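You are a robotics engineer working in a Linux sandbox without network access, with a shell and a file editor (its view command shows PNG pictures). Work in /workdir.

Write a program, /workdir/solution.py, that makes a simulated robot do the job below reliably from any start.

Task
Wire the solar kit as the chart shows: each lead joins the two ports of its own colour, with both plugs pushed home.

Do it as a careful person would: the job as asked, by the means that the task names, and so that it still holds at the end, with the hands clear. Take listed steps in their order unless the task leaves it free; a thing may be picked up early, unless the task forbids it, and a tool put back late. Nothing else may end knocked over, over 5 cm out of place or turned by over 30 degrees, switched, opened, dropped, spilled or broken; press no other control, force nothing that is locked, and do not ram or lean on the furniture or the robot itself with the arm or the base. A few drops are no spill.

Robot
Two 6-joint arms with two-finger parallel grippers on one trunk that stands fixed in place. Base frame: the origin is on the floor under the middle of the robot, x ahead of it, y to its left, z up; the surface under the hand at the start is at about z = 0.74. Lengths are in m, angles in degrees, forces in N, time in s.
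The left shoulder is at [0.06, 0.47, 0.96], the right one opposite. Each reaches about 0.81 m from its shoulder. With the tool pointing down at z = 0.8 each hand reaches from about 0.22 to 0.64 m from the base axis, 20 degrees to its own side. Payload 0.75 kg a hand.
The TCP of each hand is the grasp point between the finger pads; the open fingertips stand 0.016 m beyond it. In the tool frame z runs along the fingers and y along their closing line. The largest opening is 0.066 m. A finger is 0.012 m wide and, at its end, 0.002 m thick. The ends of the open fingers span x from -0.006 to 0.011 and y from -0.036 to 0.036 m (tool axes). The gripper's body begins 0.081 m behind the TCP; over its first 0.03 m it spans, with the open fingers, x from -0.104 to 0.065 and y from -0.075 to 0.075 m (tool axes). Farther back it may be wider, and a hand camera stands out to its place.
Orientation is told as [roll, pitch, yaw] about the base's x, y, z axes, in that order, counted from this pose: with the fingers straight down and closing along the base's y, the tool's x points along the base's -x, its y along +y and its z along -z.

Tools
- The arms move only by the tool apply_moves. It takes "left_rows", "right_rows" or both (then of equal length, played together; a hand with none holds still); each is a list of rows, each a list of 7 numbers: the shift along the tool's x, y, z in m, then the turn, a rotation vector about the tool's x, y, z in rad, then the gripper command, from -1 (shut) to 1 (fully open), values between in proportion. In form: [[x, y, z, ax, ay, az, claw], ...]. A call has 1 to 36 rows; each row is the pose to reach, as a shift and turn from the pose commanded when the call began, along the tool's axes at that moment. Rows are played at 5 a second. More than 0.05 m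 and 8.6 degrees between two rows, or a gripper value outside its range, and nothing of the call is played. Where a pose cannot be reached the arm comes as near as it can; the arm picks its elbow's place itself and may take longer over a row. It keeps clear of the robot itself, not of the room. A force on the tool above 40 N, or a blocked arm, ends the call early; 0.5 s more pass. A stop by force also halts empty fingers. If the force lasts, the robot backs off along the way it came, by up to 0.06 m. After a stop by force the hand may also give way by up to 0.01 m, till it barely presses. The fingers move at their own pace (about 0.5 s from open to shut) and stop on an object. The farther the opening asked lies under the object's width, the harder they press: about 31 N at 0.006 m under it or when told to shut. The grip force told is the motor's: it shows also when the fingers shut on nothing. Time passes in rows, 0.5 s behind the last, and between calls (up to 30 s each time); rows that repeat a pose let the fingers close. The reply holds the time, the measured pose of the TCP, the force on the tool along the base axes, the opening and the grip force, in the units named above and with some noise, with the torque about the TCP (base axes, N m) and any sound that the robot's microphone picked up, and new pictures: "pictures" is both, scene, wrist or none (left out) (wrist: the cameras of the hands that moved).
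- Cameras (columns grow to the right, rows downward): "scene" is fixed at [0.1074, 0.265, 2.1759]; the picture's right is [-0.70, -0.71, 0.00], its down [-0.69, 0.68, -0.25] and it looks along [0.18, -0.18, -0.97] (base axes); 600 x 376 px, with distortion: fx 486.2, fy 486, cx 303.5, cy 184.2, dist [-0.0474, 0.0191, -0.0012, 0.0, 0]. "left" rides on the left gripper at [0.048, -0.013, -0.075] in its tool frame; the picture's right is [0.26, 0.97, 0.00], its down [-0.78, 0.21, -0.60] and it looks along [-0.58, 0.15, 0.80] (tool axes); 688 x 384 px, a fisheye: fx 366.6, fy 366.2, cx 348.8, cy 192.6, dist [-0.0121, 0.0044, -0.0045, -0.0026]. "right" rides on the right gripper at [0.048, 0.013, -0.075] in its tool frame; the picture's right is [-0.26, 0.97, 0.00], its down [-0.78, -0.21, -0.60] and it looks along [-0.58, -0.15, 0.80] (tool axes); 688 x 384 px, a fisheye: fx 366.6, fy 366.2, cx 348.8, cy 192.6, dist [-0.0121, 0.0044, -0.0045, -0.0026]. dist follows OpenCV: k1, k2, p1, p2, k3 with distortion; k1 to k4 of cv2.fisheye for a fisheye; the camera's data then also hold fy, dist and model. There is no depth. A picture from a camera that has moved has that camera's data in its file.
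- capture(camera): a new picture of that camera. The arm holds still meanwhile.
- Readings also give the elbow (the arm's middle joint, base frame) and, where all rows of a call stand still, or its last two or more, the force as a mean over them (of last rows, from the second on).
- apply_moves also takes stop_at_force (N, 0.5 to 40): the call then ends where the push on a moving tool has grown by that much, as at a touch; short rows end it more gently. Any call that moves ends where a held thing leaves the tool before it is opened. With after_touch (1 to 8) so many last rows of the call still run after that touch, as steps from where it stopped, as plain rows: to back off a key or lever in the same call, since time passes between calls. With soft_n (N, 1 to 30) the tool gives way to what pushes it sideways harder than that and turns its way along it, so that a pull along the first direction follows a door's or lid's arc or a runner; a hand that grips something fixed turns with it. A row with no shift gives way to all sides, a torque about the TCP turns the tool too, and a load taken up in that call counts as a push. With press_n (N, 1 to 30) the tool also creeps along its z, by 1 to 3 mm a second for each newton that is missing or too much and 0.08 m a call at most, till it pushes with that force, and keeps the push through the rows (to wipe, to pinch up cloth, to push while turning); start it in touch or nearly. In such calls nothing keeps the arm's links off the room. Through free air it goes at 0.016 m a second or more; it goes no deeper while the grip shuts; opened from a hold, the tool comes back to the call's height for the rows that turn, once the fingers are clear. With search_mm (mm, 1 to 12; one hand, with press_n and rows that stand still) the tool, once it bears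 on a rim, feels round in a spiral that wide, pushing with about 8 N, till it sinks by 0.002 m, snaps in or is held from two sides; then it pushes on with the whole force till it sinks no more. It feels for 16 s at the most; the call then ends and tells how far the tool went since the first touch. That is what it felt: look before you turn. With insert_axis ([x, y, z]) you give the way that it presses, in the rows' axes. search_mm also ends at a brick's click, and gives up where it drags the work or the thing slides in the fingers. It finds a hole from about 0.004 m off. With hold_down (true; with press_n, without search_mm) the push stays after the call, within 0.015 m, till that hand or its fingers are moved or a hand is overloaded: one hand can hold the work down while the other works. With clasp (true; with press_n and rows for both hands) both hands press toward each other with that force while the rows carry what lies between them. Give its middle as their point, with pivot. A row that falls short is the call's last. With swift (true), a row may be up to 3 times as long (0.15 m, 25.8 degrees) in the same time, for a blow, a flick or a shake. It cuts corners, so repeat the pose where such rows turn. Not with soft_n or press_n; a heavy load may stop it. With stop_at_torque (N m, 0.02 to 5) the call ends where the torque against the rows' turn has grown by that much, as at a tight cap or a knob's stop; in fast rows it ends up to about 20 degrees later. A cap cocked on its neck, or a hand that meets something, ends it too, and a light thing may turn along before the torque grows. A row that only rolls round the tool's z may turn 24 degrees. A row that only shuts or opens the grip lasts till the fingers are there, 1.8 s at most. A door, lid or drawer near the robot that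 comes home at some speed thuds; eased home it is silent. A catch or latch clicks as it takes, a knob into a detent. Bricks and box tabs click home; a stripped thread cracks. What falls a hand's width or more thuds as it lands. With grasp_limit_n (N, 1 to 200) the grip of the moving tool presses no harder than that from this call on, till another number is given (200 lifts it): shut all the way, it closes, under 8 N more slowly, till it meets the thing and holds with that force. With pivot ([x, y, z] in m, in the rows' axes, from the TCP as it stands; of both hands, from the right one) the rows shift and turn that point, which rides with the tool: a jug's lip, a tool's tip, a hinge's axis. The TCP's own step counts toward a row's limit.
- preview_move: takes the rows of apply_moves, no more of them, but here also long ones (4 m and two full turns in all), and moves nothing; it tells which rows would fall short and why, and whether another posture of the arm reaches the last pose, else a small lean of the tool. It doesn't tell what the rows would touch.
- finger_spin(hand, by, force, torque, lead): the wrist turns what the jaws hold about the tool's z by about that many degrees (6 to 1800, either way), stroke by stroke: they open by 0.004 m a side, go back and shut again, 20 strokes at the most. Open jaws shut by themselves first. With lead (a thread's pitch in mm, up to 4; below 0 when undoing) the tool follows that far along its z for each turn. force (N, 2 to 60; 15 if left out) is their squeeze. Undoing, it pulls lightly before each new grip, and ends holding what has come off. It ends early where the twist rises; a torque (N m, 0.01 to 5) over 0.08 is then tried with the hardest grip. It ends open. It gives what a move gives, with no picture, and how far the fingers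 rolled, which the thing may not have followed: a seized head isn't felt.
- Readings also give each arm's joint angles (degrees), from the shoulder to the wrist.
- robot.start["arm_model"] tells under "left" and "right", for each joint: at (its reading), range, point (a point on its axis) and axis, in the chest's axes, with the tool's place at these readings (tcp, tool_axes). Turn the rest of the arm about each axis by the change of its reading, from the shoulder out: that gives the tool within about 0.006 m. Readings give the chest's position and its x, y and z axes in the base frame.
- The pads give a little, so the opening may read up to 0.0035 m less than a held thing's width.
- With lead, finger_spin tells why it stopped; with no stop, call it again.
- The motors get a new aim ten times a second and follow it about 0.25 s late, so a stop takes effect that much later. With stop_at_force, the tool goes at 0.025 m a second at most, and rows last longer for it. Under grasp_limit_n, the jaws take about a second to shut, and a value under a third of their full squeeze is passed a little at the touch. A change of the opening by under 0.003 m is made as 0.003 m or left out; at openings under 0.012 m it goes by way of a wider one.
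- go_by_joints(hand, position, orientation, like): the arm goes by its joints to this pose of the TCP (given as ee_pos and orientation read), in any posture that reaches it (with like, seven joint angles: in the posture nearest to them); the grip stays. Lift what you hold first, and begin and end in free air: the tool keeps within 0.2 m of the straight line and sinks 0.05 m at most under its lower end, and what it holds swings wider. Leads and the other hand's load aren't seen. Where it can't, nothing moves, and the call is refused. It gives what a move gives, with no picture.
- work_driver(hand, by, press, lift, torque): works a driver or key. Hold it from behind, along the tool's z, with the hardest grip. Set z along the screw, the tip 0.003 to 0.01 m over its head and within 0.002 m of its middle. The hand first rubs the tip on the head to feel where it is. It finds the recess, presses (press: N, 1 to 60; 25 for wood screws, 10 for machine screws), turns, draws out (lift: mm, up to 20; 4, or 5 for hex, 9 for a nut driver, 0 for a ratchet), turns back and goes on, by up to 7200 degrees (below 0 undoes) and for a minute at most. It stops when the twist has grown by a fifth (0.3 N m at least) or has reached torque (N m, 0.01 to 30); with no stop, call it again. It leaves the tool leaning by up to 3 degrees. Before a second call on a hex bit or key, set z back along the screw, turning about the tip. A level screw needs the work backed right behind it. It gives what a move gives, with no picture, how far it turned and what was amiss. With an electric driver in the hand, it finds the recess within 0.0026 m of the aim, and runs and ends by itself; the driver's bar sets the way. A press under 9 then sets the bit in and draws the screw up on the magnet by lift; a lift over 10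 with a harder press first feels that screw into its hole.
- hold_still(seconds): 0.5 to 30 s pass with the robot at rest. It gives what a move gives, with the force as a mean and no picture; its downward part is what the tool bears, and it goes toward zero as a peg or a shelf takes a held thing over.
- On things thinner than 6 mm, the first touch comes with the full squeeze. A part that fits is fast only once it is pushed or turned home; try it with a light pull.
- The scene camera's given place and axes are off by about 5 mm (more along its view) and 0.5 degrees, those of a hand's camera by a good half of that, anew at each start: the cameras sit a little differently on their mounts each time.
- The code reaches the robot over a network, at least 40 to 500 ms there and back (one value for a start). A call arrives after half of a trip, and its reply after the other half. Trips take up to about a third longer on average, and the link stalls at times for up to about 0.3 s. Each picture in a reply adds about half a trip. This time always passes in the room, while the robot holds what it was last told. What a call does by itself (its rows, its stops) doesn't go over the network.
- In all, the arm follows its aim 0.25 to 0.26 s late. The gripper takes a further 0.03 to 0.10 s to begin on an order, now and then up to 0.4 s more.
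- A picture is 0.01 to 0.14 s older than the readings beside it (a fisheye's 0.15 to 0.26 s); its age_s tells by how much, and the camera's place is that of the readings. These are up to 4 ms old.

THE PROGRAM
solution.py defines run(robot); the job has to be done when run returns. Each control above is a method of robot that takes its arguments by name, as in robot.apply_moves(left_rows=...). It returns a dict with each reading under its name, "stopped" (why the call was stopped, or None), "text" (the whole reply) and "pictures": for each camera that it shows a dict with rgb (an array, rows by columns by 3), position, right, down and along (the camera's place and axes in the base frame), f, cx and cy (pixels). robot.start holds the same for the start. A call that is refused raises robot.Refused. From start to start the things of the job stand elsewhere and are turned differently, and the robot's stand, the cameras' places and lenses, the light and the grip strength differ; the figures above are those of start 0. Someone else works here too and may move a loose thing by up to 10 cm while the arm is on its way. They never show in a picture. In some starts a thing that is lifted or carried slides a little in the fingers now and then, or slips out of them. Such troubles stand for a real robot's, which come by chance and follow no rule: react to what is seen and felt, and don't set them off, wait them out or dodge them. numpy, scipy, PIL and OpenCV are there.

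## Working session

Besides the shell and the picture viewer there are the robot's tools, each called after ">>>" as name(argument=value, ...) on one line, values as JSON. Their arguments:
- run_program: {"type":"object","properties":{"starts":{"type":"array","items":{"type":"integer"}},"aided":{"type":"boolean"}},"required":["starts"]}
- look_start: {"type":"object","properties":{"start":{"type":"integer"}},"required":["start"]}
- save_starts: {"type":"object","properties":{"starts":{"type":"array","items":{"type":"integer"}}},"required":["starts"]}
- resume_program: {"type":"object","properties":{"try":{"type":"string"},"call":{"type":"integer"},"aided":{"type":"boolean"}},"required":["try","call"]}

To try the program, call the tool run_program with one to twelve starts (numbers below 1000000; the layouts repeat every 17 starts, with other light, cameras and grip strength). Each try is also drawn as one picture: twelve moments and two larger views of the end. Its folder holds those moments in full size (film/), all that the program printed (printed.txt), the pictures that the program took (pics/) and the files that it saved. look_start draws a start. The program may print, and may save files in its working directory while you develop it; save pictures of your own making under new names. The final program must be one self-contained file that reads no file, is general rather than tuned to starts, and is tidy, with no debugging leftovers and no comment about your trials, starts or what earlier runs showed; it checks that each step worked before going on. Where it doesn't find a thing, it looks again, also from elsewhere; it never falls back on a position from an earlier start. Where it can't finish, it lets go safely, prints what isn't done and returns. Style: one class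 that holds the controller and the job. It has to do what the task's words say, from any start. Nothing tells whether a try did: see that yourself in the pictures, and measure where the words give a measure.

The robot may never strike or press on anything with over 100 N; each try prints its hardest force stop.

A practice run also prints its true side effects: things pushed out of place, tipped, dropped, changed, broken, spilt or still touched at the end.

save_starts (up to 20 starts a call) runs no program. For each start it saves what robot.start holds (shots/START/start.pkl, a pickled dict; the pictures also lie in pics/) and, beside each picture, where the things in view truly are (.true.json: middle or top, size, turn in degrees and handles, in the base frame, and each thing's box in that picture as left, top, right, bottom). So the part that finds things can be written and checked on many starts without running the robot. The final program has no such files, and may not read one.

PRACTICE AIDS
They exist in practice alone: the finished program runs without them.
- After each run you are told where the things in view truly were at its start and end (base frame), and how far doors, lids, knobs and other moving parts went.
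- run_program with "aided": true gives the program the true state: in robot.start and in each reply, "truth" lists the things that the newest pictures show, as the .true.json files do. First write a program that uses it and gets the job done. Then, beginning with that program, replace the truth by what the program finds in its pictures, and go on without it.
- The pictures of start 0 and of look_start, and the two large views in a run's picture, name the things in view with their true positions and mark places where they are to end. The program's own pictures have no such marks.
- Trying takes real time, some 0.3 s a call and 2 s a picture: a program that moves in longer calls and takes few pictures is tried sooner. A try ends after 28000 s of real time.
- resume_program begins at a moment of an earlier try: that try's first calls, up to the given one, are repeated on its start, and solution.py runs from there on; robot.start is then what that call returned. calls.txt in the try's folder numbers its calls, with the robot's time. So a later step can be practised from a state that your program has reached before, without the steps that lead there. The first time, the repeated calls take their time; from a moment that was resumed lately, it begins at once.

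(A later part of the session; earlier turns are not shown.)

```bash
cd /workdir && wc -l src/*.py && cat src/a_head.py
```

```text
  350 src/a_head.py
  292 src/a_plug.py
  230 src/b_robot.py
  618 src/b_zjob.py
  137 src/z_dev.py
 1627 total
"""Wire the solar kit: each lead joins the two ports of its own colour.

The hand cameras and the joints are calibrated on the ports' rings. The leads are then lifted by
their cords and laid out side by side before their ports. Each plug is gripped by its sides,
measured in the fingers, pushed home till it snaps, and looked at again.
"""
import re
from contextlib import suppress
from itertools import product
from types import SimpleNamespace as Record

import cv2
import numpy as np
from scipy import ndimage
from scipy.optimize import least_squares
from scipy.sparse.csgraph import connected_components, dijkstra, minimum_spanning_tree
from scipy.spatial import KDTree, distance_matrix
from scipy.spatial.transform import Rotation

HANDS = ("left", "right")
SIDE = {"left": 1, "right": -1}
JOINTS = [0, 1, 3, 4, 5, 6]
FINGERS_DOWN = np.diag([-1.0, 1.0, -1.0, 1.0])
FULL_OPENING = 0.066
MOST_LAG = np.array([0.02, 0.02, 0.02, 0.05, 0.05, 0.05])
JOINT_STIFFNESS = np.array([70.0, 130.0, 180.0, 55.0, 150.0, 30.0])
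MOST_WAIST_TORQUE = 8.0
# Usual errors of an arm: its six joints, its camera's place and turn, its mount's height and tilt.
ERROR_SPREAD = np.r_[np.radians([1.5, 1, 1, 2, 3, 3]), [0.003] * 3, [0.006] * 3, 0.003, 0.004, 0.004]

# The kit's parts (m). A plug's frame lies in the middle of its body, with x toward the pin.
TABLE = 0.74
PORT_HEIGHT = 0.042
RING_RADIUS = 0.0127
BODY = np.array([0.015, 0.007, 0.007])
ROUNDING = 0.0025
PIN_LENGTH, PIN_RADIUS = 0.010, 0.0024
SLEEVE_LENGTH, SLEEVE_RADII = 0.010, (0.0045, 0.0032)
PIN_TIP = np.array([BODY[0] + PIN_LENGTH, 0, 0])
LEAD_REACH, HALF_LEAD = 0.40, 0.217
LYING, CORD_LYING = TABLE + BODY[2], TABLE + 0.003
TABLE_DEPTH, TABLE_HALF_WIDTH = 0.326, 0.65
WOOD, GLOSS = (167, 121, 75), (200, 185, 165)
COLOURS = {
    "yellow": (200, 156, 28), "red": (175, 48, 38), "white": (205, 196, 182),
    "orange": (195, 97, 32), "green": (52, 122, 59), "blue": (58, 88, 150),
    "purple": (108, 56, 130),
}
LABEL = {colour: index for index, colour in enumerate(COLOURS)}
LEAST_TINT = {"yellow": 6, "red": 11, "white": 6, "orange": 3, "green": 9, "blue": 8, "purple": 7}
CONTROLLER_HALF_WIDTH = 0.14
STAND_FRONT = 0.183
OBSTACLE_TOPS = (0.945, 0.915, 0.845, 0.915)
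GRIPPER_CORNERS = np.array([
    (x, side * y, z, 1) for side in (-1, 1) for z in (-0.081, -0.135)
    for x, y in ((-0.104, 0.025), (-0.03, 0.075), (0.03, 0.075), (0.065, 0.04))])

# Camera stations for the left hand, mirrored for the right: x, y, z, lean, yaw and roll.
STATIONS = [(0.36, 0.33, 0.92, 22, 0, 0), (0.42, 0.40, 0.87, 20, -20, 12),
            (0.43, 0.30, 0.84, 30, 25, -15), (0.42, 0.24, 0.88, 36, -5, 20),
            (0.44, 0.16, 0.85, 38, 20, -10), (0.42, 0.10, 0.84, 18, -20, 0),
            (0.45, 0.05, 0.86, 38, 0, 15)]
SWEEP = (0.24, 0.08, -0.08, -0.24)
FIRST_LANE, LANE_WIDTH, LANE_DEPTH = 0.125, 0.12, 0.085
TRAVEL_HEIGHT, CARRY_HEIGHT = 0.87, 0.815
# The ways of a hand that holds a cord, ahead and up in shares of the length that hangs from it.
LIFTING = ((0.03, 0.25), (0.2, 0.7), (0.35, 1.3))
LAYING = ((1, 1.25), (1, 0.92), (0.75, 0.85), (0.45, 0.63), (0.15, 0.25), (0, 0.04), (-0.07, 0))
CORD_OPENING = 0.016
GRIP_POINT = (-0.004, 0, 0.012)
LEANS = (47, 44, 40, 35, 30, 26)
NARROW_OPENING = 0.025
FINGERTIP, FINGER_WIDTH, FINGER_THICKNESS = (-0.002, 0, 0.016), 0.012, 0.0025
# Strokes toward a port: how far short of home each ends, and the share of its miss that is learnt.
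APPROACH = ((0.046, 1), (0.027, 0.7), (0.020, 0.5), (0.0155, 0.5), (0.012, 0.5), (0.0095, 0.5))
PIN_DEPTH = 0.007
PUSH_FORCES = (7, 12, 16, 20, 23, 26, 29)
PULL_FORCES = (12, 20, 27, 33, 39, 45)

# How far a plug may be from where it is expected, along and about its own axes.
DOUBT_FOUND = np.r_[0.005, 0.005, 0.001, np.radians([2, 2, 15])]
DOUBT_LYING = np.r_[0.005, 0.005, 0.0015, np.radians([2, 3, 10])]
DOUBT_PROPPED = np.r_[0.004, 0.004, 0.003, np.radians([12, 7, 10])]
DOUBT_HELD = np.r_[0.003, 0.0015, 0.003, np.radians([1.5, 6, 1.5])]
DOUBT_SEATED = np.r_[0.005, 0.0005, 0.0005, np.radians([4, 1, 1])]


class Trouble(Exception):
    """A step did not work."""


# ---------------------------------------------------------------- geometry

def frame(position=(0, 0, 0), turn=(0, 0, 0)):
    """Pose from a position and a rotation vector."""
    pose = np.eye(4)
    pose[:3, :3] = cv2.Rodrigues(np.array(turn, float))[0]
    pose[:3, 3] = position
    return pose


def turned(roll=0.0, pitch=0.0, yaw=0.0, at=(0, 0, 0)):
    """Pose from angles in degrees about the fixed x, y and z axes."""
    return frame(at, Rotation.from_euler("xyz", [roll, pitch, yaw], degrees=True).as_rotvec())


def inverse(pose):
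    back = np.eye(4)
    back[:3, :3] = pose[:3, :3].T
    back[:3, 3] = -pose[:3, :3].T @ pose[:3, 3]
    return back


def carried(pose, points):
    return np.asarray(points) @ pose[:3, :3].T + pose[:3, 3]


def gap(goal, pose):
    """Shift and rotation vector, in the base's axes, that take pose to goal."""
    turn = Rotation.from_matrix(goal[:3, :3] @ pose[:3, :3].T).as_rotvec()
    return np.r_[goal[:3, 3] - pose[:3, 3], turn]


def distance(first, second):
    return np.linalg.norm(first[:3, 3] - second[:3, 3])


def nudged(pose, step):
    """The pose after a shift, or a shift and a turn, in the base's axes."""
    moved = pose.copy()
    moved[:3, 3] += step[:3]
    if len(step) > 3:
        moved[:3, :3] = frame(turn=step[3:])[:3, :3] @ pose[:3, :3]
    return moved


def unit(vectors):
    return vectors / np.linalg.norm(vectors, axis=-1, keepdims=True)


def swivel(axis, angles):
    """Rotation matrices about one axis."""
    cross, angle = np.cross(np.eye(3), axis), np.asarray(angles)[..., None, None]
    return np.eye(3) + np.sin(angle) * cross + (1 - np.cos(angle)) * (cross @ cross)


def angle_about(axis, first, second):
    return np.arctan2(np.cross(first, second) @ axis,
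                      (first * second).sum(-1) - (first @ axis) * (second @ axis))


def shifted(pose, x=0.0, y=0.0, z=0.0):
    """The pose, or a stack of poses, after a shift along its own axes."""
    return pose @ frame((x, y, z))


def raised(pose, height):
    return frame((0, 0, height)) @ pose


def heading(pose):
    return np.degrees(np.arctan2(pose[1, 0], pose[0, 0]))


def lean_of(hold):
    return np.degrees(np.arctan2(hold[0, 2], -hold[2, 2]))


def hand_pose(position, lean, yaw=0.0, roll=0.0):
    """Tool pose with the fingers leaning forward from straight down by lean degrees."""
    return turned(roll, 0, yaw, position) @ turned(pitch=-lean) @ FINGERS_DOWN


def cord_hold(lean, yaw, tilt):
    """Tool pose, in a lying cord's frame, with the fingertips on the table astride the cord."""
    hold = turned(tilt, 0, yaw) @ hand_pose((0, 0, 0), lean)
    tip = carried(hold, np.add(FINGERTIP, (FINGER_WIDTH * (0.5 + 0.5 * np.sign(lean)), 0, 0)))
    lower_finger = abs(hold[2, 1]) * (CORD_OPENING / 2 + FINGER_THICKNESS)
    return nudged(hold, (0, 0, TABLE - CORD_LYING + lower_finger) - tip)


# ---------------------------------------------------------------- arms

def read_arm(model, chest):
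    tool = np.eye(4)
    tool[:3, :3] = Rotation.from_matrix(np.array(model["tool_axes"]).T).as_matrix()
    tool[:3, 3] = np.add(model["tcp"], chest)
    return Record(at=np.radians(model["at"])[JOINTS], range=np.radians(model["range"])[JOINTS],
                  points=np.array(model["point"])[JOINTS] + chest,
                  axes=unit(np.array(model["axis"])[JOINTS]), tool=tool)


def links(arm, angles):
    """How each link has moved from the model's posture; angles may be a stack of postures."""
    change = np.asarray(angles) - arm.at
    moved, chain = np.eye(4), []
    for index, (axis, point) in enumerate(zip(arm.axes, arm.points)):
        joint = np.tile(np.eye(4), change.shape[:-1] + (1, 1))
        joint[..., :3, :3] = swivel(axis, change[..., index])
        joint[..., :3, 3] = point - joint[..., :3, :3] @ point
        moved = moved @ joint
        chain.append(moved)
    return chain


def tool_at(arm, angles):
    return links(arm, angles)[-1] @ arm.tool


def mounting(arm, errors):
    """The motion of a whole arm by the errors of its mount."""
    shoulder = frame(arm.points[1])
    return shoulder @ frame((0, 0, errors[12]), (*errors[13:], 0)) @ inverse(shoulder)


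def solve_joints(arm, goals):
    """Joint angles for a tool pose or a stack of them, elbow up; NaN where out of reach."""
    motion = goals @ inverse(arm.tool)
    shoulder, elbow, wrist = arm.points[[1, 2, 4]]
    upper, fore = np.linalg.norm([elbow - shoulder, wrist - elbow], axis=1)
    centre = (motion @ np.r_[wrist, 1])[..., :3] - shoulder
    angles = np.tile(arm.at, centre.shape[:-1] + (1,))

    def before(joint, vectors):
        return np.einsum("...ij,...i->...j", links(arm, angles)[joint - 1][..., :3, :3], vectors)

    def bent(joint, vector):
        return swivel(arm.axes[joint], angles[..., joint] - arm.at[joint]) @ vector

    angles[..., 0] += angle_about(arm.axes[0], wrist - shoulder, centre)
    cosine = ((centre ** 2).sum(-1) - upper ** 2 - fore ** 2) / (2 * upper * fore)
    angles[..., 2] += np.arccos(np.where(np.abs(cosine) < 1, cosine, np.nan))
    angles[..., 2] -= angle_about(arm.axes[2], elbow - shoulder, wrist - elbow)
    angles[..., 1] += angle_about(arm.axes[1], elbow - shoulder + bent(2, wrist - elbow),
                                  before(1, centre))
    pointing = before(3, motion[..., :3, :3] @ arm.axes[5])
    angles[..., 4] = np.arccos(np.clip(pointing @ arm.axes[3], -1, 1))
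    angles[..., 3] += angle_about(arm.axes[3], bent(4, arm.axes[5]), pointing)
    angles[..., 5] += angle_about(arm.axes[5], arm.axes[4],
                                  before(5, motion[..., :3, :3] @ arm.axes[4]))
    return (angles + np.pi) % (2 * np.pi) - np.pi


def levers(arm, angles, point):
    """How a point on the tool moves with each joint."""
    return np.array([np.cross(link[:3, :3] @ axis, point - carried(link, centre))
                     for link, axis, centre in zip(links(arm, angles), arm.axes, arm.points)])


def joint_margin(arm, angles):
    """Degrees left to the nearest joint stop, stretched elbow or straight wrist."""
    lowest = np.maximum(arm.range[:, 0], np.radians([-180, -180, 25, -180, 5, -180]))
    margin = np.minimum(angles - lowest, arm.range[:, 1] - angles).min(-1)
    return np.nan_to_num(np.degrees(margin), nan=-180)


# ---------------------------------------------------------------- pictures

def project(view, points):
    """Pixels of base-frame points in a hand camera's fisheye picture."""
    local = (np.asarray(points) - view.pose[:3, 3]) @ view.pose[:3, :3]
    radius = np.hypot(local[..., 0], local[..., 1]) + 1e-12
    angle = np.minimum(np.arctan2(radius, local[..., 2]), 1.3)
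    bent = angle * np.polyval(view.lens, angle ** 2)
    return local[..., :2] * (bent / radius)[..., None] * view.focal + view.middle


def rays(view, pixels):
    """Base-frame directions of a hand camera's pixels."""
    flat = (np.asarray(pixels, float) - view.middle) / view.focal
    bent = np.linalg.norm(flat, axis=-1, keepdims=True) + 1e-12
    angle = bent
    for _ in range(6):
        angle = bent / np.polyval(view.lens, angle ** 2)
    return np.concatenate([flat / bent * np.sin(angle), np.cos(angle)], -1) @ view.pose[:3, :3].T


def in_picture(view, pixels):
    return ((pixels > 1) & (pixels < np.flip(view.rgb.shape[:2]) - 2)).all(-1)


def sample(image, pixels):
    """The image's values at these pixels; zero outside it."""
    grid = np.asarray(pixels, np.float32)
    flat = grid if grid.ndim == 3 else grid.reshape(1, -1, 2)
    values = cv2.remap(image, flat[..., 0], flat[..., 1], cv2.INTER_LINEAR)
    return values.reshape(grid.shape[:-1] + image.shape[2:])


def chroma(rgb):
    """Colour with the brightness taken out."""
    rgb = np.asarray(rgb, np.float32) + 4
    return rgb / rgb.sum(-1, keepdims=True)


def colour_name(rgb):
    """The lead colour nearest in hue, or white where there is little hue."""
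    hue, saturation, _ = cv2.cvtColor(np.float32([[rgb, *COLOURS.values()]]), cv2.COLOR_RGB2HSV)[0].T
    if saturation[0] < 0.33 and not 190 < hue[0] < 330:
        return "white"
    apart = np.abs((hue[1:] - hue[0] + 180) % 360 - 180) + 360 * (saturation[1:] < 0.33)
    return list(COLOURS)[apart.argmin()]


def fit_circle(points):
    terms = np.c_[2 * points, np.ones(len(points))]
    *middle, rest = np.linalg.lstsq(terms, (points ** 2).sum(1), rcond=None)[0]
    radius = np.sqrt(rest + np.dot(middle, middle))
    return np.array(middle), radius, np.abs(np.linalg.norm(points - middle, axis=1) - radius)


def find_rings(view, face):
    """Whole port rings in a picture. The ports lie in the yz plane of the pose face."""
    axes, eye = face[:3, :3], view.pose[:3, 3]
    light = cv2.GaussianBlur(view.rgb.max(2), (0, 0), 0.7)
    angles = np.linspace(0, 2 * np.pi, 48, endpoint=False)
    spokes = np.c_[np.cos(angles), np.sin(angles)]
    scale = np.linspace(0.72, 1.3, 40)

    def toward(flat):
        return np.concatenate([np.ones(flat.shape[:-1] + (1,)), flat], -1) @ axes.T

    rings = []
    for level in np.geomspace(45, 190, 10):
        outlines, tree = cv2.findContours((light > level).astype(np.uint8), cv2.RETR_CCOMP,
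                                          cv2.CHAIN_APPROX_NONE)
        for outline, (_, _, hole, parent) in zip(outlines, tree[0] if outlines else []):
            if parent >= 0 or hole < 0 or not 40 < len(outline) < 500:
                continue
            ahead = rays(view, outline[:, 0]) @ axes
            if ahead[:, 0].min() < 0.45:
                continue
            middle, radius, error = fit_circle(ahead[:, 1:] / ahead[:, :1])
            if error.mean() > 0.06 * radius or any(
                    np.linalg.norm(middle - ring.flat) < radius for ring in rings):
                continue
            for _ in range(2):
                flat = middle + radius * scale[None, :, None] * spokes[:, None]
                colours = sample(view.rgb, project(view, eye + toward(flat)))
                colour = np.median(colours[:, :4], (0, 1))
                profile = colours[..., colour.argmax()]
                half = (profile[:, :4].mean(1) + profile[:, -12:].min(1)) / 2
                edge = [np.interp(-h, np.maximum.accumulate(-p), scale)
                        for h, p in zip(half, profile)]
                middle, radius, error = fit_circle(middle + radius * np.c_[edge] * spokes)
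            hub = sample(light, project(view, eye + toward(middle + 0.4 * radius * spokes)))
            if error.max() < 0.07 * radius and np.median(hub) < 0.75 * colour.max():
                rings.append(Record(flat=middle, rgb=colour, ray=unit(toward(middle)),
                                    place=eye + toward(middle) * RING_RADIUS / radius))
    return rings
```

```bash
cd /workdir && cat src/a_plug.py
```

```text
# ---------------------------------------------------------------- plugs in pictures

def plug_distance(points):
    """How far points in a plug's frame lie outside its body, pin, sleeve and cord."""
    body = np.linalg.norm(np.maximum(np.abs(points) - BODY + ROUNDING, 0), axis=-1) - ROUNDING
    radius = np.interp(-points[..., 0] - BODY[0], [-0.001, 0, SLEEVE_LENGTH],
                       [PIN_RADIUS, *SLEEVE_RADII])
    stem = np.linalg.norm(points[..., 1:], axis=-1) - radius
    return np.minimum(body, np.maximum(stem, points[..., 0] - BODY[0] - PIN_LENGTH))


def plug_edges():
    """The rounded edges of body and sleeve, as middles, directions and radii."""
    edges = [(np.insert(signs, axis, share) * (BODY - ROUNDING), np.eye(3)[axis], ROUNDING)
             for axis, count in enumerate((10, 6, 6)) for signs in product((-1.0, 1.0), repeat=2)
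             for share in np.linspace(-1, 1, count)]
    edges += [((-BODY[0] - share * SLEEVE_LENGTH, 0, 0), np.eye(3)[0],
               np.interp(share, (0, 1), SLEEVE_RADII)) for share in np.linspace(0.25, 0.9, 4)]
    return [np.array(column) for column in zip(*edges * 2)]


PLUG_EDGES = plug_edges()


def plug_outline(eye):
    """Points on a plug's outline and their normals, for an eye; all in the plug's frame."""
    middles, along, radii = PLUG_EDGES
    normals = unit(np.cross(middles - eye, along))
    normals[len(normals) // 2:] *= -1
    points = middles + radii[:, None] * normals
    past = unit(points - eye)[:, None] * np.linspace(-0.05, 0.05, 41)[:, None]
    free = plug_distance(past + (points + 0.0007 * normals)[:, None]).min(1) > 0.0005
    return points[free], normals[free]


def likeness(rgb, colour):
    """How much of a lead's colour the pixels hold, beyond what wood or its gloss could."""
    own = np.float32(COLOURS[colour])
    others = unit(np.float32([WOOD] if colour == "white" else [WOOD, GLOSS]))
    tests = own - (others @ own)[:, None] * others
    amount = (rgb @ (tests.T / (tests @ own))).min(-1)
    if colour == "white":
        amount = np.minimum(amount, rgb.sum(-1) / own.sum() - 0.12)
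    return 0.08 * np.log(amount.clip(0) + 0.08)


def fit_plug(view, colour, guess, doubt, reach=0.004):
    """Fit a plug's outline to a picture, from a guess with this doubt in its own axes.

    The score is the share of the outline that lies on an edge of the plug's colour."""
    if colour not in view.likeness:
        view.likeness[colour] = likeness(view.smooth, colour)
    image, change = view.likeness[colour], np.zeros(6)
    for wide in reach * np.array([1, 0.7, 0.5, 0.35, 0.25, 0.25]):
        pose = guess @ frame(change[:3], change[3:])
        eye = carried(inverse(pose), view.pose[:3, 3])
        points, normals = plug_outline(eye)
        if len(points) < 10:
            return Record(colour=colour, pose=guess, score=0.0)
        pixel = np.linalg.norm(eye) / view.focal[0]
        steps = np.arange(-wide - 3 * pixel, wide + 3 * pixel, pixel / 3)
        pixels = project(view, carried(pose, points[:, None] + steps[:, None] * normals[:, None]))
        fall = -7.5 * ndimage.gaussian_filter1d(sample(image, pixels), 3, order=1, mode="nearest")
        best = (fall * np.exp(-0.5 * (steps / (1.2 * wide)) ** 2)).argmax(1)
        weight = np.clip(fall[np.arange(len(best)), best] / 0.03, 0, 1)
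        sharp = np.linalg.norm(np.gradient(sample(view.smooth, pixels), axis=1), axis=-1)
        best = (sharp * np.exp(-0.5 * ((steps - steps[best, None]) / (2 * pixel)) ** 2)).argmax(1)
        weight *= in_picture(view, pixels).all(1)
        slopes = np.c_[normals, np.cross(points, normals)]
        step, noise = np.zeros(6), max(1.4 * pixel, 0.0003)
        for _ in range(8):
            error = steps[best] - slopes @ step
            trust = slopes.T * weight / (1 + (error / max(wide / 3, noise / 2)) ** 2) / noise ** 2
            step = np.linalg.solve(trust @ slopes + np.diag(doubt ** -2.0),
                                   trust @ steps[best] - change / doubt ** 2)
        change += step
    agrees = weight * (np.abs(error) < max(1.5 * pixel, 0.0005))
    return Record(colour=colour, pose=guess @ frame(change[:3], change[3:]), score=float(agrees.mean()))


def best_fit(view, colour, likely, doubt, others, wider):
    """Fit from the likely pose and, if that fits poorly, from other guesses with a wider doubt."""
    best = fit_plug(view, colour, likely, doubt)
    if best.score < 0.8:
        other = max((fit_plug(view, colour, guess, wider) for guess in others),
                    key=lambda plug: plug.score)
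        best = other if other.score > best.score + 0.08 else best
    return best


def fit_held(view, colour, likely):
    """Fit a plug between the fingers, where it may have tipped or slid."""
    fits = []
    for handicap, slides, pitches in ((0, [0], [0]), (0.03, [0], (-9, 9)),
                                      (0.08, (-0.006, 0, 0.006), (-18, 0, 18))):
        for x, pitch in product(slides, pitches):
            plug = fit_plug(view, colour, likely @ turned(pitch=pitch, at=(x, 0, 0)), DOUBT_HELD)
            fits.append((plug.score - handicap, plug))
        best = max(fits, key=lambda fit: fit[0])[1]
        if handicap and best.score > 0.7:
            break
    return best


def propped(pose, eye):
    """Poses of a plug resting on cords that look much like this one from the eye."""
    toward = (eye - pose[:3, 3]) / (eye[2] - pose[2, 3])
    return [nudged(pose, toward * (LYING + height - pose[2, 3])) @ turned(roll, pitch)
            for height in (0.002, 0.009, 0.017)
            for roll, pitch in ((0, 0), (0, 12), (0, -12), (-28, 0), (28, 0))]


def tints(rgb):
    """Redness and blueness, in units of the table's own grain, and brightness."""
    red, green, blue = np.moveaxis(np.log(np.asarray(rgb, np.float32) + 4), -1, 0)
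    return np.stack([(red - green) / 0.03, (blue - green) / 0.06, red], -1)


def lead_pixels(rgb):
    """For each pixel the index of the lead colour that it shows; -1 for none, NaN for a finger.

    Light changes the colours, but hardly the way in which they differ from the table's."""
    coarse = rgb[4::8, 4::8]
    plain = (np.linalg.norm(chroma(coarse) - chroma(WOOD), axis=-1) < 0.08) & (coarse[..., 0] > 50)
    usual = np.median(tints(coarse[plain]), 0) if plain.sum() > 30 else tints(WOOD)
    table = ndimage.median_filter(np.where(plain[..., None], tints(coarse), usual), (11, 11, 1))
    apart = tints(rgb) - cv2.resize(table, rgb.shape[1::-1])
    tint, light, level = apart[..., :2], apart[..., 2], rgb.max(-1) / np.exp(usual[2])
    labels = (tint @ unit((tints(list(COLOURS.values())) - tints(WOOD))[:, :2]).T).argmax(-1)
    cold = np.isin(labels, (LABEL["white"], LABEL["blue"]))
    labels[cold] = np.where(light[cold] > -0.15, LABEL["white"], LABEL["blue"])
    least = np.array([LEAST_TINT[colour] for colour in COLOURS])[labels] - 10 * light.clip(-0.3, 0)
    least += 4 * (cold & (level < 0.5))
    labels[(np.linalg.norm(tint, axis=-1) < least) | (level < 0.25)] = -1
    # In glare, only the rim of an orange plug differs from the wood.
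    rimmed = cv2.morphologyEx(np.uint8(labels == LABEL["orange"]), cv2.MORPH_CLOSE,
                              cv2.getStructuringElement(cv2.MORPH_ELLIPSE, (29, 29)))
    labels[(rimmed > 0) & (labels < 0) & ((light > 0.04) | (rgb[..., 0] > 250))] = LABEL["orange"]
    hidden = ndimage.binary_opening((level < 0.42) & (labels < 0), np.ones((13, 13)))
    hidden = ndimage.binary_dilation(hidden, iterations=3) & (labels < 0)
    return np.where(hidden, np.nan, labels).astype(np.float32)


def labels_at(view, points):
    """The lead colours that a picture shows at these places; -1 for none, NaN outside it."""
    pixels = project(view, points)
    inside = in_picture(view, pixels)
    column, row = np.moveaxis(np.where(inside[..., None], pixels.round(), 0).astype(int), -1, 0)
    return np.where(inside, view.labels[row, column], np.nan)


def hidden_by(view, pose, points, beyond=0.002):
    """Whether the camera sees these points through a plug at this pose, or close by it."""
    eye, points = (carried(inverse(pose), place) for place in (view.pose[:3, 3], points))
    along = np.linalg.norm(eye) + np.arange(-0.03, 0.031, 0.003)[:, None]
    return plug_distance(eye + unit(points - eye)[..., None, :] * along).min(-1) < beyond


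def crowding(view, plug):
    """Share of the room that the fingers need at a plug in which other things lie."""
    beside, top = (carried(plug.pose, list(product(np.arange(-0.02, 0.015, 0.002), across, [z])))
                   for across, z in ((np.r_[-16:-8:2, 10:18:2] / 1000, -0.003),
                                     ((-0.003, 0, 0.003), BODY[2])))
    cords = labels_at(view, beside[~hidden_by(view, plug.pose, beside)]) >= 0
    over = labels_at(view, top[hidden_by(view, plug.pose, top, -0.001)])
    return cords.mean() + np.mean((over >= 0) & (over != LABEL[plug.colour]))


def is_solid(view, plug):
    """Whether a fitted outline is all in sight and filled with its colour, but for cords on it."""
    body = list(product(np.arange(-0.013, 0.013, 0.001), (-0.004, -0.002, 0, 0.002, 0.004), [0.005]))
    sleeve = [(x, 0, 0) for x in np.arange(-0.026, -0.014, 0.001)]
    shown = labels_at(view, carried(plug.pose, body + sleeve))
    return (np.mean(shown == LABEL[plug.colour]) > 0.55 and np.mean(shown < 0) < 0.15
            and np.mean(np.isnan(shown)) < 0.03)


def table_places(middle, reach, kit_front, step=0.002):
    """A grid of places on the table, round a middle and short of the kit."""
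    low = np.maximum(middle[:2] - reach, (kit_front - TABLE_DEPTH, -TABLE_HALF_WIDTH))
    high = np.minimum(middle[:2] + reach, (kit_front - 0.01, TABLE_HALF_WIDTH))
    return np.stack(np.meshgrid(*map(np.arange, low, high, (step, step)), CORD_LYING), -1)[:, :, 0]


def find_plugs(view, colour, kit_front, seated):
    """The plugs of a colour that lie near the camera, leaving out those at the seated poses."""
    eye = view.pose[:3, 3]
    places = table_places(eye, 0.3, kit_front) + (0, 0, LYING - CORD_LYING)
    thick = ndimage.uniform_filter(1.0 * (labels_at(view, places) == LABEL[colour]), 7) > 0.55
    middles = places[thick & (np.linalg.norm(places - eye, axis=-1) < 1.45 * (eye[2] - TABLE))]
    middles = middles[::1 + len(middles) // 800]
    for pose in seated:
        middles = middles[~hidden_by(view, pose, middles)]
    within = [(x, y, 0.002, 1.0) for x in (-0.012, -0.004, 0.004, 0.012) for y in (-0.005, 0.005)]
    within += [(x, 0, -0.001, 0.9) for x in (-0.020, -0.025, -0.030, -0.036)]
    around = [(x, y, 0, -0.6) for x in (-0.026, -0.010, 0.010) for y in (-0.014, 0.014)]
    around += [(x, y, 0, -0.45) for x in (0.026, 0.034) for y in (-0.007, -0.003, 0, 0.003, 0.007)]
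    probes, worth = np.split(np.array(within + around), [3], axis=1)
    yaws = np.arange(0, 360, 10)
    probes = np.array([carried(turned(yaw=yaw), probes) for yaw in yaws])
    shown = labels_at(view, middles[:, None, None] + probes)
    match = np.where(np.isnan(shown), 0.3, shown == LABEL[colour]) @ worth[:, 0]
    plugs = []
    for _ in range(4):
        if not match.size or match.max() < 7:
            break
        place, turn = np.unravel_index(match.argmax(), match.shape)
        guess = turned(yaw=yaws[turn], at=middles[place])
        plug = best_fit(view, colour, guess, DOUBT_FOUND, propped(guess, eye)[::5], DOUBT_PROPPED)
        match[np.linalg.norm(middles - middles[place], axis=1) < 0.008] = 0
        if plug.score > 0.55 and is_solid(view, plug) and all(
                plug_distance(carried(inverse(other.pose), plug.pose[:3, 3])) > 0.004
                for other in plugs):
            plug.crowding, plug.eye = crowding(view, plug), eye
            plugs.append(plug)
            match[plug_distance(carried(inverse(plug.pose), middles)) < 0.005] = 0
    return plugs


def next_aim(misses):
    """Where a hole most likely is, across a port, given where the pin did not go in."""
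    places = np.stack(np.meshgrid(*[np.arange(-0.004, 0.0041, 0.00025)] * 2), -1)
    chance = np.exp(-0.5 * (places ** 2).sum(-1) / 0.0012 ** 2)
    for miss in misses:
        chance *= 1 - 0.85 * np.exp(-(((places - miss) ** 2).sum(-1) / 0.0018 ** 2) ** 2)
    return places.reshape(-1, 2)[ndimage.gaussian_filter(chance, 4).argmax()]


# ---------------------------------------------------------------- cords in pictures

def fused_labels(views, points):
    """The lead colours at these places, each as the nearest camera that sees it shows it."""
    shown = np.array([labels_at(view, points) for view in views])
    ranges = np.array([np.linalg.norm(points - view.pose[:3, 3], axis=-1) for view in views])
    nearest = np.where(np.isnan(shown), np.inf, ranges).argmin(0)
    return np.take_along_axis(shown, nearest[None], 0)[0]


def areas(mask):
    """For each cell of a mask the size of the patch that it belongs to."""
    patches, _ = ndimage.label(mask, np.ones((3, 3)))
    return np.bincount(patches.ravel())[patches] * mask


def trace_lead(colour, places, labels, anchor):
    """A lead's points, how far along its cord each is from a loose plug, and where it is buried.

    The anchor is where the cord leaves a seated plug, if there is one. None if it is not seen."""
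    own = areas(labels == LABEL[colour]) >= 10
    points, bulk = places[own], areas(ndimage.gaussian_filter(1.0 * own, 2.5) > 0.7)[own]
    if len(points) < 100:
        return None
    tree = KDTree(points)
    steps = tree.sparse_distance_matrix(tree, 0.04).tocsr()
    steps.data += 2 * (steps.data - 0.012).clip(0)
    _, parts = connected_components(steps)
    sizes = np.bincount(parts)[parts]
    away = 1.0 * sizes if anchor is None else np.linalg.norm(points - anchor, axis=1)

    def walk(starts):
        return np.nan_to_num(dijkstra(steps, indices=starts, min_only=True), posinf=np.nan)

    # The plugs are the far ends of a cord that is spread out, else its thick parts.
    along = walk(np.nanargmax(walk(np.where(sizes == sizes.max(), away, np.inf).argmin())))
    ends = (along < 0.03) | (along > np.nanmax(along) - 0.03) & (anchor is None)
    bulk *= (sizes > sizes.max() / 3) & (away > 0.03)
    if np.nanmax(along) < 0.37 and bulk.max() > 8:
        ends = bulk > bulk.max() / 3
    along = walk(np.flatnonzero(ends))
    first, second = (points[index] for index in minimum_spanning_tree(steps).nonzero())
    gaps = (first + second)[np.linalg.norm(first - second, axis=1) > 0.005] / 2
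    cells = np.round((gaps - places[0, 0]) / (places[1, 1, 0] - places[0, 0, 0])).astype(int)
    over = labels[cells[:, 1], cells[:, 0]]
    return Record(colour=colour, points=points[along < 1], along=along[along < 1], anchor=anchor,
                  buried=gaps[(over >= 0) & (over != LABEL[colour])])


def cord_poses(points, places):
    """Poses that lie along a cord, which is given by its points, near these places."""
    weight = np.exp(-0.5 * (distance_matrix(places, points) / 0.006) ** 2)
    middles = weight @ points / weight.sum(1, keepdims=True)
    offsets = (points - middles[:, None]) @ (1, 1j, 0)
    yaws = np.angle((weight * offsets ** 2).sum(1), deg=True) / 2
    return np.array([turned(yaw=yaw, at=middle) for yaw, middle in zip(yaws, middles)])


def covered(poses, points, back, ahead, aside):
    """How many of the points lie in a box about each pose."""
    x, y, _ = np.moveaxis((points - poses[:, None, :3, 3]) @ poses[:, :3, :3], -1, 0)
    return ((x > -back) & (x < ahead) & (np.abs(y) < aside)).sum(1)
```

```bash
cd /workdir && cat src/b_robot.py
```

```text
class SolarKitWiring:
    """Controller for both arms, and the job."""

    def __init__(self, robot):
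        self.robot = robot
        self.reading = robot.start
        chest = np.array(robot.start["chest position"])
        self.arm = {hand: read_arm(robot.start["arm_model"][hand], chest) for hand in HANDS}
        self.errors = {hand: np.zeros(len(ERROR_SPREAD)) for hand in HANDS}
        self.aim = {hand: self.read_pose(hand) for hand in HANDS}
        self.goal = dict(self.aim)
        self.lag = {hand: np.zeros(6) for hand in HANDS}
        self.opening = {hand: FULL_OPENING for hand in HANDS}
        self.face = np.eye(4)
        self.middle = 0.0
        self.ports = []
        self.sightings = []
        self.lanes = {}
        self.leads = {}
        self.litter = np.zeros((0, 3))
        self.whereabouts = {}
        self.bad_spots = np.zeros((0, 3))
        self.held = {}
        self.snapped = False

    # ------------------------------------------------------------ where the hands are

    def joints(self, hand):
        return np.radians(self.reading[hand + "_joint angles"])[JOINTS]

    def read_pose(self, hand):
        angles, place = self.reading[hand + "_orientation"], self.reading[hand + "_ee_pos"]
        return turned(*angles, at=place) @ FINGERS_DOWN

    def correction(self, hand, angles, errors=None):
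        """The motion from a hand's pose as the motors read it to its true pose."""
        arm, errors = self.arm[hand], self.errors[hand] if errors is None else errors
        true = mounting(arm, errors) @ links(arm, angles + errors[:6])[-1]
        return true @ np.linalg.inv(links(arm, angles)[-1])

    def pose(self, hand):
        return self.correction(hand, self.joints(hand)) @ self.read_pose(hand)

    def posture(self, hand, poses):
        """Joint readings for a true tool pose, or a stack of them."""
        arm, errors = self.arm[hand], self.errors[hand]
        return solve_joints(arm, inverse(mounting(arm, errors)) @ poses) - errors[:6]

    def margin(self, hand, poses):
        """Degrees that the joints have to spare at these poses; below zero where one is barred."""
        corners = np.einsum("...ij,kj->...ki", poses, GRIPPER_CORNERS)[..., :3]
        depth, along, _ = np.moveaxis(carried(inverse(self.face), corners), -1, 0)
        tall = np.abs(along - self.middle) > CONTROLLER_HALF_WIDTH
        floor = np.select([tall & (depth > 0.014), tall & (depth > -0.002), depth > -0.004,
                           corners[..., 0] < STAND_FRONT], OBSTACLE_TOPS, TABLE + 0.02)
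        margin = joint_margin(self.arm[hand], self.posture(hand, poses))
        return np.where((corners[..., 2] > floor).all(-1), margin, -180)

    def margin_along(self, hand, first, last):
        """The same for straight strokes, on which the wrist must not swing round."""
        swing = np.abs(self.posture(hand, first) - self.posture(hand, last)).max(-1)
        margin = np.minimum(self.margin(hand, first), self.margin(hand, last))
        return np.where(swing < 1.0, margin, -180)

    def reachable(self, hand, poses):
        return [pose for pose in poses if not np.isnan(self.posture(hand, pose)).any()]

    # ------------------------------------------------------------ moving

    def path(self, hand, goals, pace):
        """Commands through the goals: straight where the joints allow, turning by the joints."""
        arm, pose = self.arm[hand], self.aim[hand]
        angles = solve_joints(arm, pose)
        if not np.abs(angles - self.joints(hand)).max() < 0.5:
            angles = self.joints(hand)
        commands = []
        for goal in goals:
            end = self.posture(hand, goal)
            if np.isnan(end).any():
                raise Trouble(f"the {hand} hand cannot reach {np.round(goal[:3, 3], 3)}")
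            target = nudged(inverse(self.correction(hand, end)) @ goal, self.lag[hand])
            first, last = gap(pose, tool_at(arm, angles)), gap(target, tool_at(arm, end))

            def poses(count, straight):
                shares = np.linspace(0, 1, count + 1)
                stack = np.array([nudged(tool_at(arm, angles + share * (end - angles)),
                                         first + share * (last - first)) for share in shares])
                if straight:
                    stack[:, :3, 3] = np.linspace(pose[:3, 3], target[:3, 3], count + 1)
                return stack

            straight = joint_margin(arm, solve_joints(arm, poses(20, True)[2:-2])).min() > 0
            fine = poses(20, straight)
            steps = 20 * np.array([gap(*pair) for pair in zip(fine[1:], fine)])
            shift, turn = np.linalg.norm(steps.reshape(-1, 2, 3), axis=2).max(0)
            count = int(1 + max(shift / pace, turn / 0.135, np.abs(end - angles).max() / 0.16))
            commands += list(poses(count, straight)[1:])
            pose, angles = target, end
        return commands

    def play(self, commands, **options):
        """One call of apply_moves. Tells whether all of its rows were played."""
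        rows = {}
        for hand, poses in commands.items():
            claw = float(np.clip(2 * self.opening[hand] / FULL_OPENING - 1, -1, 1))
            steps = [gap(inverse(self.aim[hand]) @ pose, np.eye(4)) for pose in poses]
            rows[hand + "_rows"] = [step.tolist() + [claw] for step in steps]
        try:
            self.reading = self.robot.apply_moves(**rows, **options)
        except self.robot.Refused as refusal:
            raise Trouble(f"a move was refused: {refusal}") from None
        for sound in re.findall(r"\b(snap|pop)\b", self.reading["text"]):
            self.snapped = sound == "snap"
        whole = not self.reading["stopped"] and "out of reach" not in self.reading["text"]
        for hand in HANDS:
            if not whole:
                self.aim[hand] = self.read_pose(hand)
            elif hand in commands:
                self.aim[hand] = commands[hand][-1]
        return whole

    def move(self, goals, pace=0.035, rest=0, **options):
        """Take the hands through their lists of true poses. Tells whether they got through."""
        commands = {hand: self.path(hand, poses, pace) or [self.aim[hand]]
                    for hand, poses in goals.items()}
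        count = max(map(len, commands.values())) + rest
        for hand, poses in commands.items():
            poses += poses[-1:] * (count - len(poses))
            self.goal[hand] = goals[hand][-1] if goals[hand] else self.goal[hand]
        for first in range(0, count, 36):
            if not self.play({hand: poses[first:first + 36] for hand, poses in commands.items()},
                             **options):
                return False
        return True

    def settle(self, hand, share=1.0):
        """Learn how far the arm rests from its goal, so that the next move makes up for it."""
        miss = gap(self.goal[hand], self.pose(hand))
        self.lag[hand] = np.clip(self.lag[hand] + share * miss, -MOST_LAG, MOST_LAG)

    def stroke(self, hand, *goals, pace=0.012):
        if not self.move({hand: list(goals)}, pace, rest=1):
            raise Trouble(f"the {hand} hand was stopped on its way")

    def set_fingers(self, hand, opening):
        self.opening[hand] = opening
        self.move({hand: []}, rest=2)

    # ------------------------------------------------------------ looking and calibrating

    def look(self, hand, at_ports=False):
        """A new picture of a hand's camera; one of the ports also refines the calibration."""
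        view = self.take_in(hand, self.robot.capture(camera=hand)["pictures"][hand])
        if at_ports and self.note_rings(view):
            self.calibrate()
            view.pose = self.camera(hand, view.joints, view.read, self.errors[hand])
        return view

    def take_in(self, hand, picture):
        read = np.eye(4)
        axes = np.array([picture["right"], picture["down"], picture["along"]]).T
        read[:3, :3], read[:3, 3] = Rotation.from_matrix(axes).as_matrix(), picture["position"]
        view = Record(hand=hand, rgb=np.asarray(picture["rgb"], np.float32), read=read,
                      joints=self.joints(hand), lens=np.r_[np.flip(picture["dist"]), 1.0],
                      focal=np.array([picture["f"], picture["fy"]]),
                      middle=np.array([picture["cx"], picture["cy"]]))
        view.smooth, view.likeness = cv2.GaussianBlur(view.rgb, (0, 0), 0.7), {}
        view.labels = lead_pixels(view.smooth)
        view.pose = self.camera(hand, view.joints, read, self.errors[hand])
        return view

    def camera(self, hand, angles, read, errors):
        return self.correction(hand, angles, errors) @ read @ frame(errors[6:9], errors[9:12])

    def note_rings(self, view):
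        """Match the rings in a picture with the ports, adding ports not seen before."""
        count = len(self.sightings)
        for ring in find_rings(view, self.face):
            depth, along, height = carried(inverse(self.face), ring.place)
            known = len(self.sightings) > 20
            if abs(ring.place[2] - TABLE - PORT_HEIGHT) > 0.035 or ring.place[0] > 0.7 or (
                    known and np.hypot(depth, height) > 0.025):
                continue
            colour = colour_name(ring.rgb)
            same = [port for port in self.ports
                    if port.colour == colour and abs(port.along - along) < 0.06]
            if not same:
                same = [Record(colour=colour, along=along, index=len(self.ports), seen=0,
                               roll=0, grip=None, home=False)]
                self.ports += same
            same[0].seen += 1
            self.sightings.append(Record(
                hand=view.hand, joints=view.joints, read=view.read, port=same[0].index,
                colour=colour, rgb=ring.rgb, ray=ring.ray @ view.pose[:3, :3],
                range=np.linalg.norm(ring.place - view.pose[:3, 3])))
        return len(self.sightings) > count

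    def calibrate(self):
        """Fit the errors of arms and cameras, and the row of ports, to all sightings of rings."""
        count, stacks = 2 * len(ERROR_SPREAD), {}
        for hand in HANDS:
            seen = [vars(s) for s in self.sightings if s.hand == hand]
            if seen:
                stacks[hand] = Record(**{key: np.array([s[key] for s in seen]) for key in seen[0]})

        def unpack(values):
            errors, (x, yaw), along = np.split(values, [count, count + 2])
            face = frame((x, 0, TABLE + PORT_HEIGHT), (0, 0, yaw))
            return dict(zip(HANDS, errors.reshape(2, -1))), face, along

        def misfit(values):
            errors, face, along = unpack(values)
            parts = [[face[1, 0] / 0.2], *(errors[hand] / ERROR_SPREAD for hand in HANDS)]
            for hand, seen in stacks.items():
                eyes = self.camera(hand, seen.joints, seen.read, errors[hand])
                offset = face[:3, 3] + np.outer(along[seen.port], face[:3, 1]) - eyes[:, :3, 3]
                local = np.einsum("nij,ni->nj", eyes[:, :3, :3], offset)
                miss = np.r_[(unit(local) - seen.ray).ravel() / 0.002,
                             (np.linalg.norm(local, axis=1) / seen.range - 1) / 0.03]
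                parts.append(miss / (1 + (miss / 2.8) ** 2) ** 0.25)
            return np.concatenate(parts)

        start = np.r_[self.errors["left"], self.errors["right"], self.face[0, 3] or 0.55,
                      np.radians(heading(self.face)), [port.along for port in self.ports]]
        self.errors, self.face, along = unpack(
            least_squares(misfit, start, x_scale=0.01, max_nfev=15).x)
        for port, place in zip(self.ports, along):
            port.along = place
```

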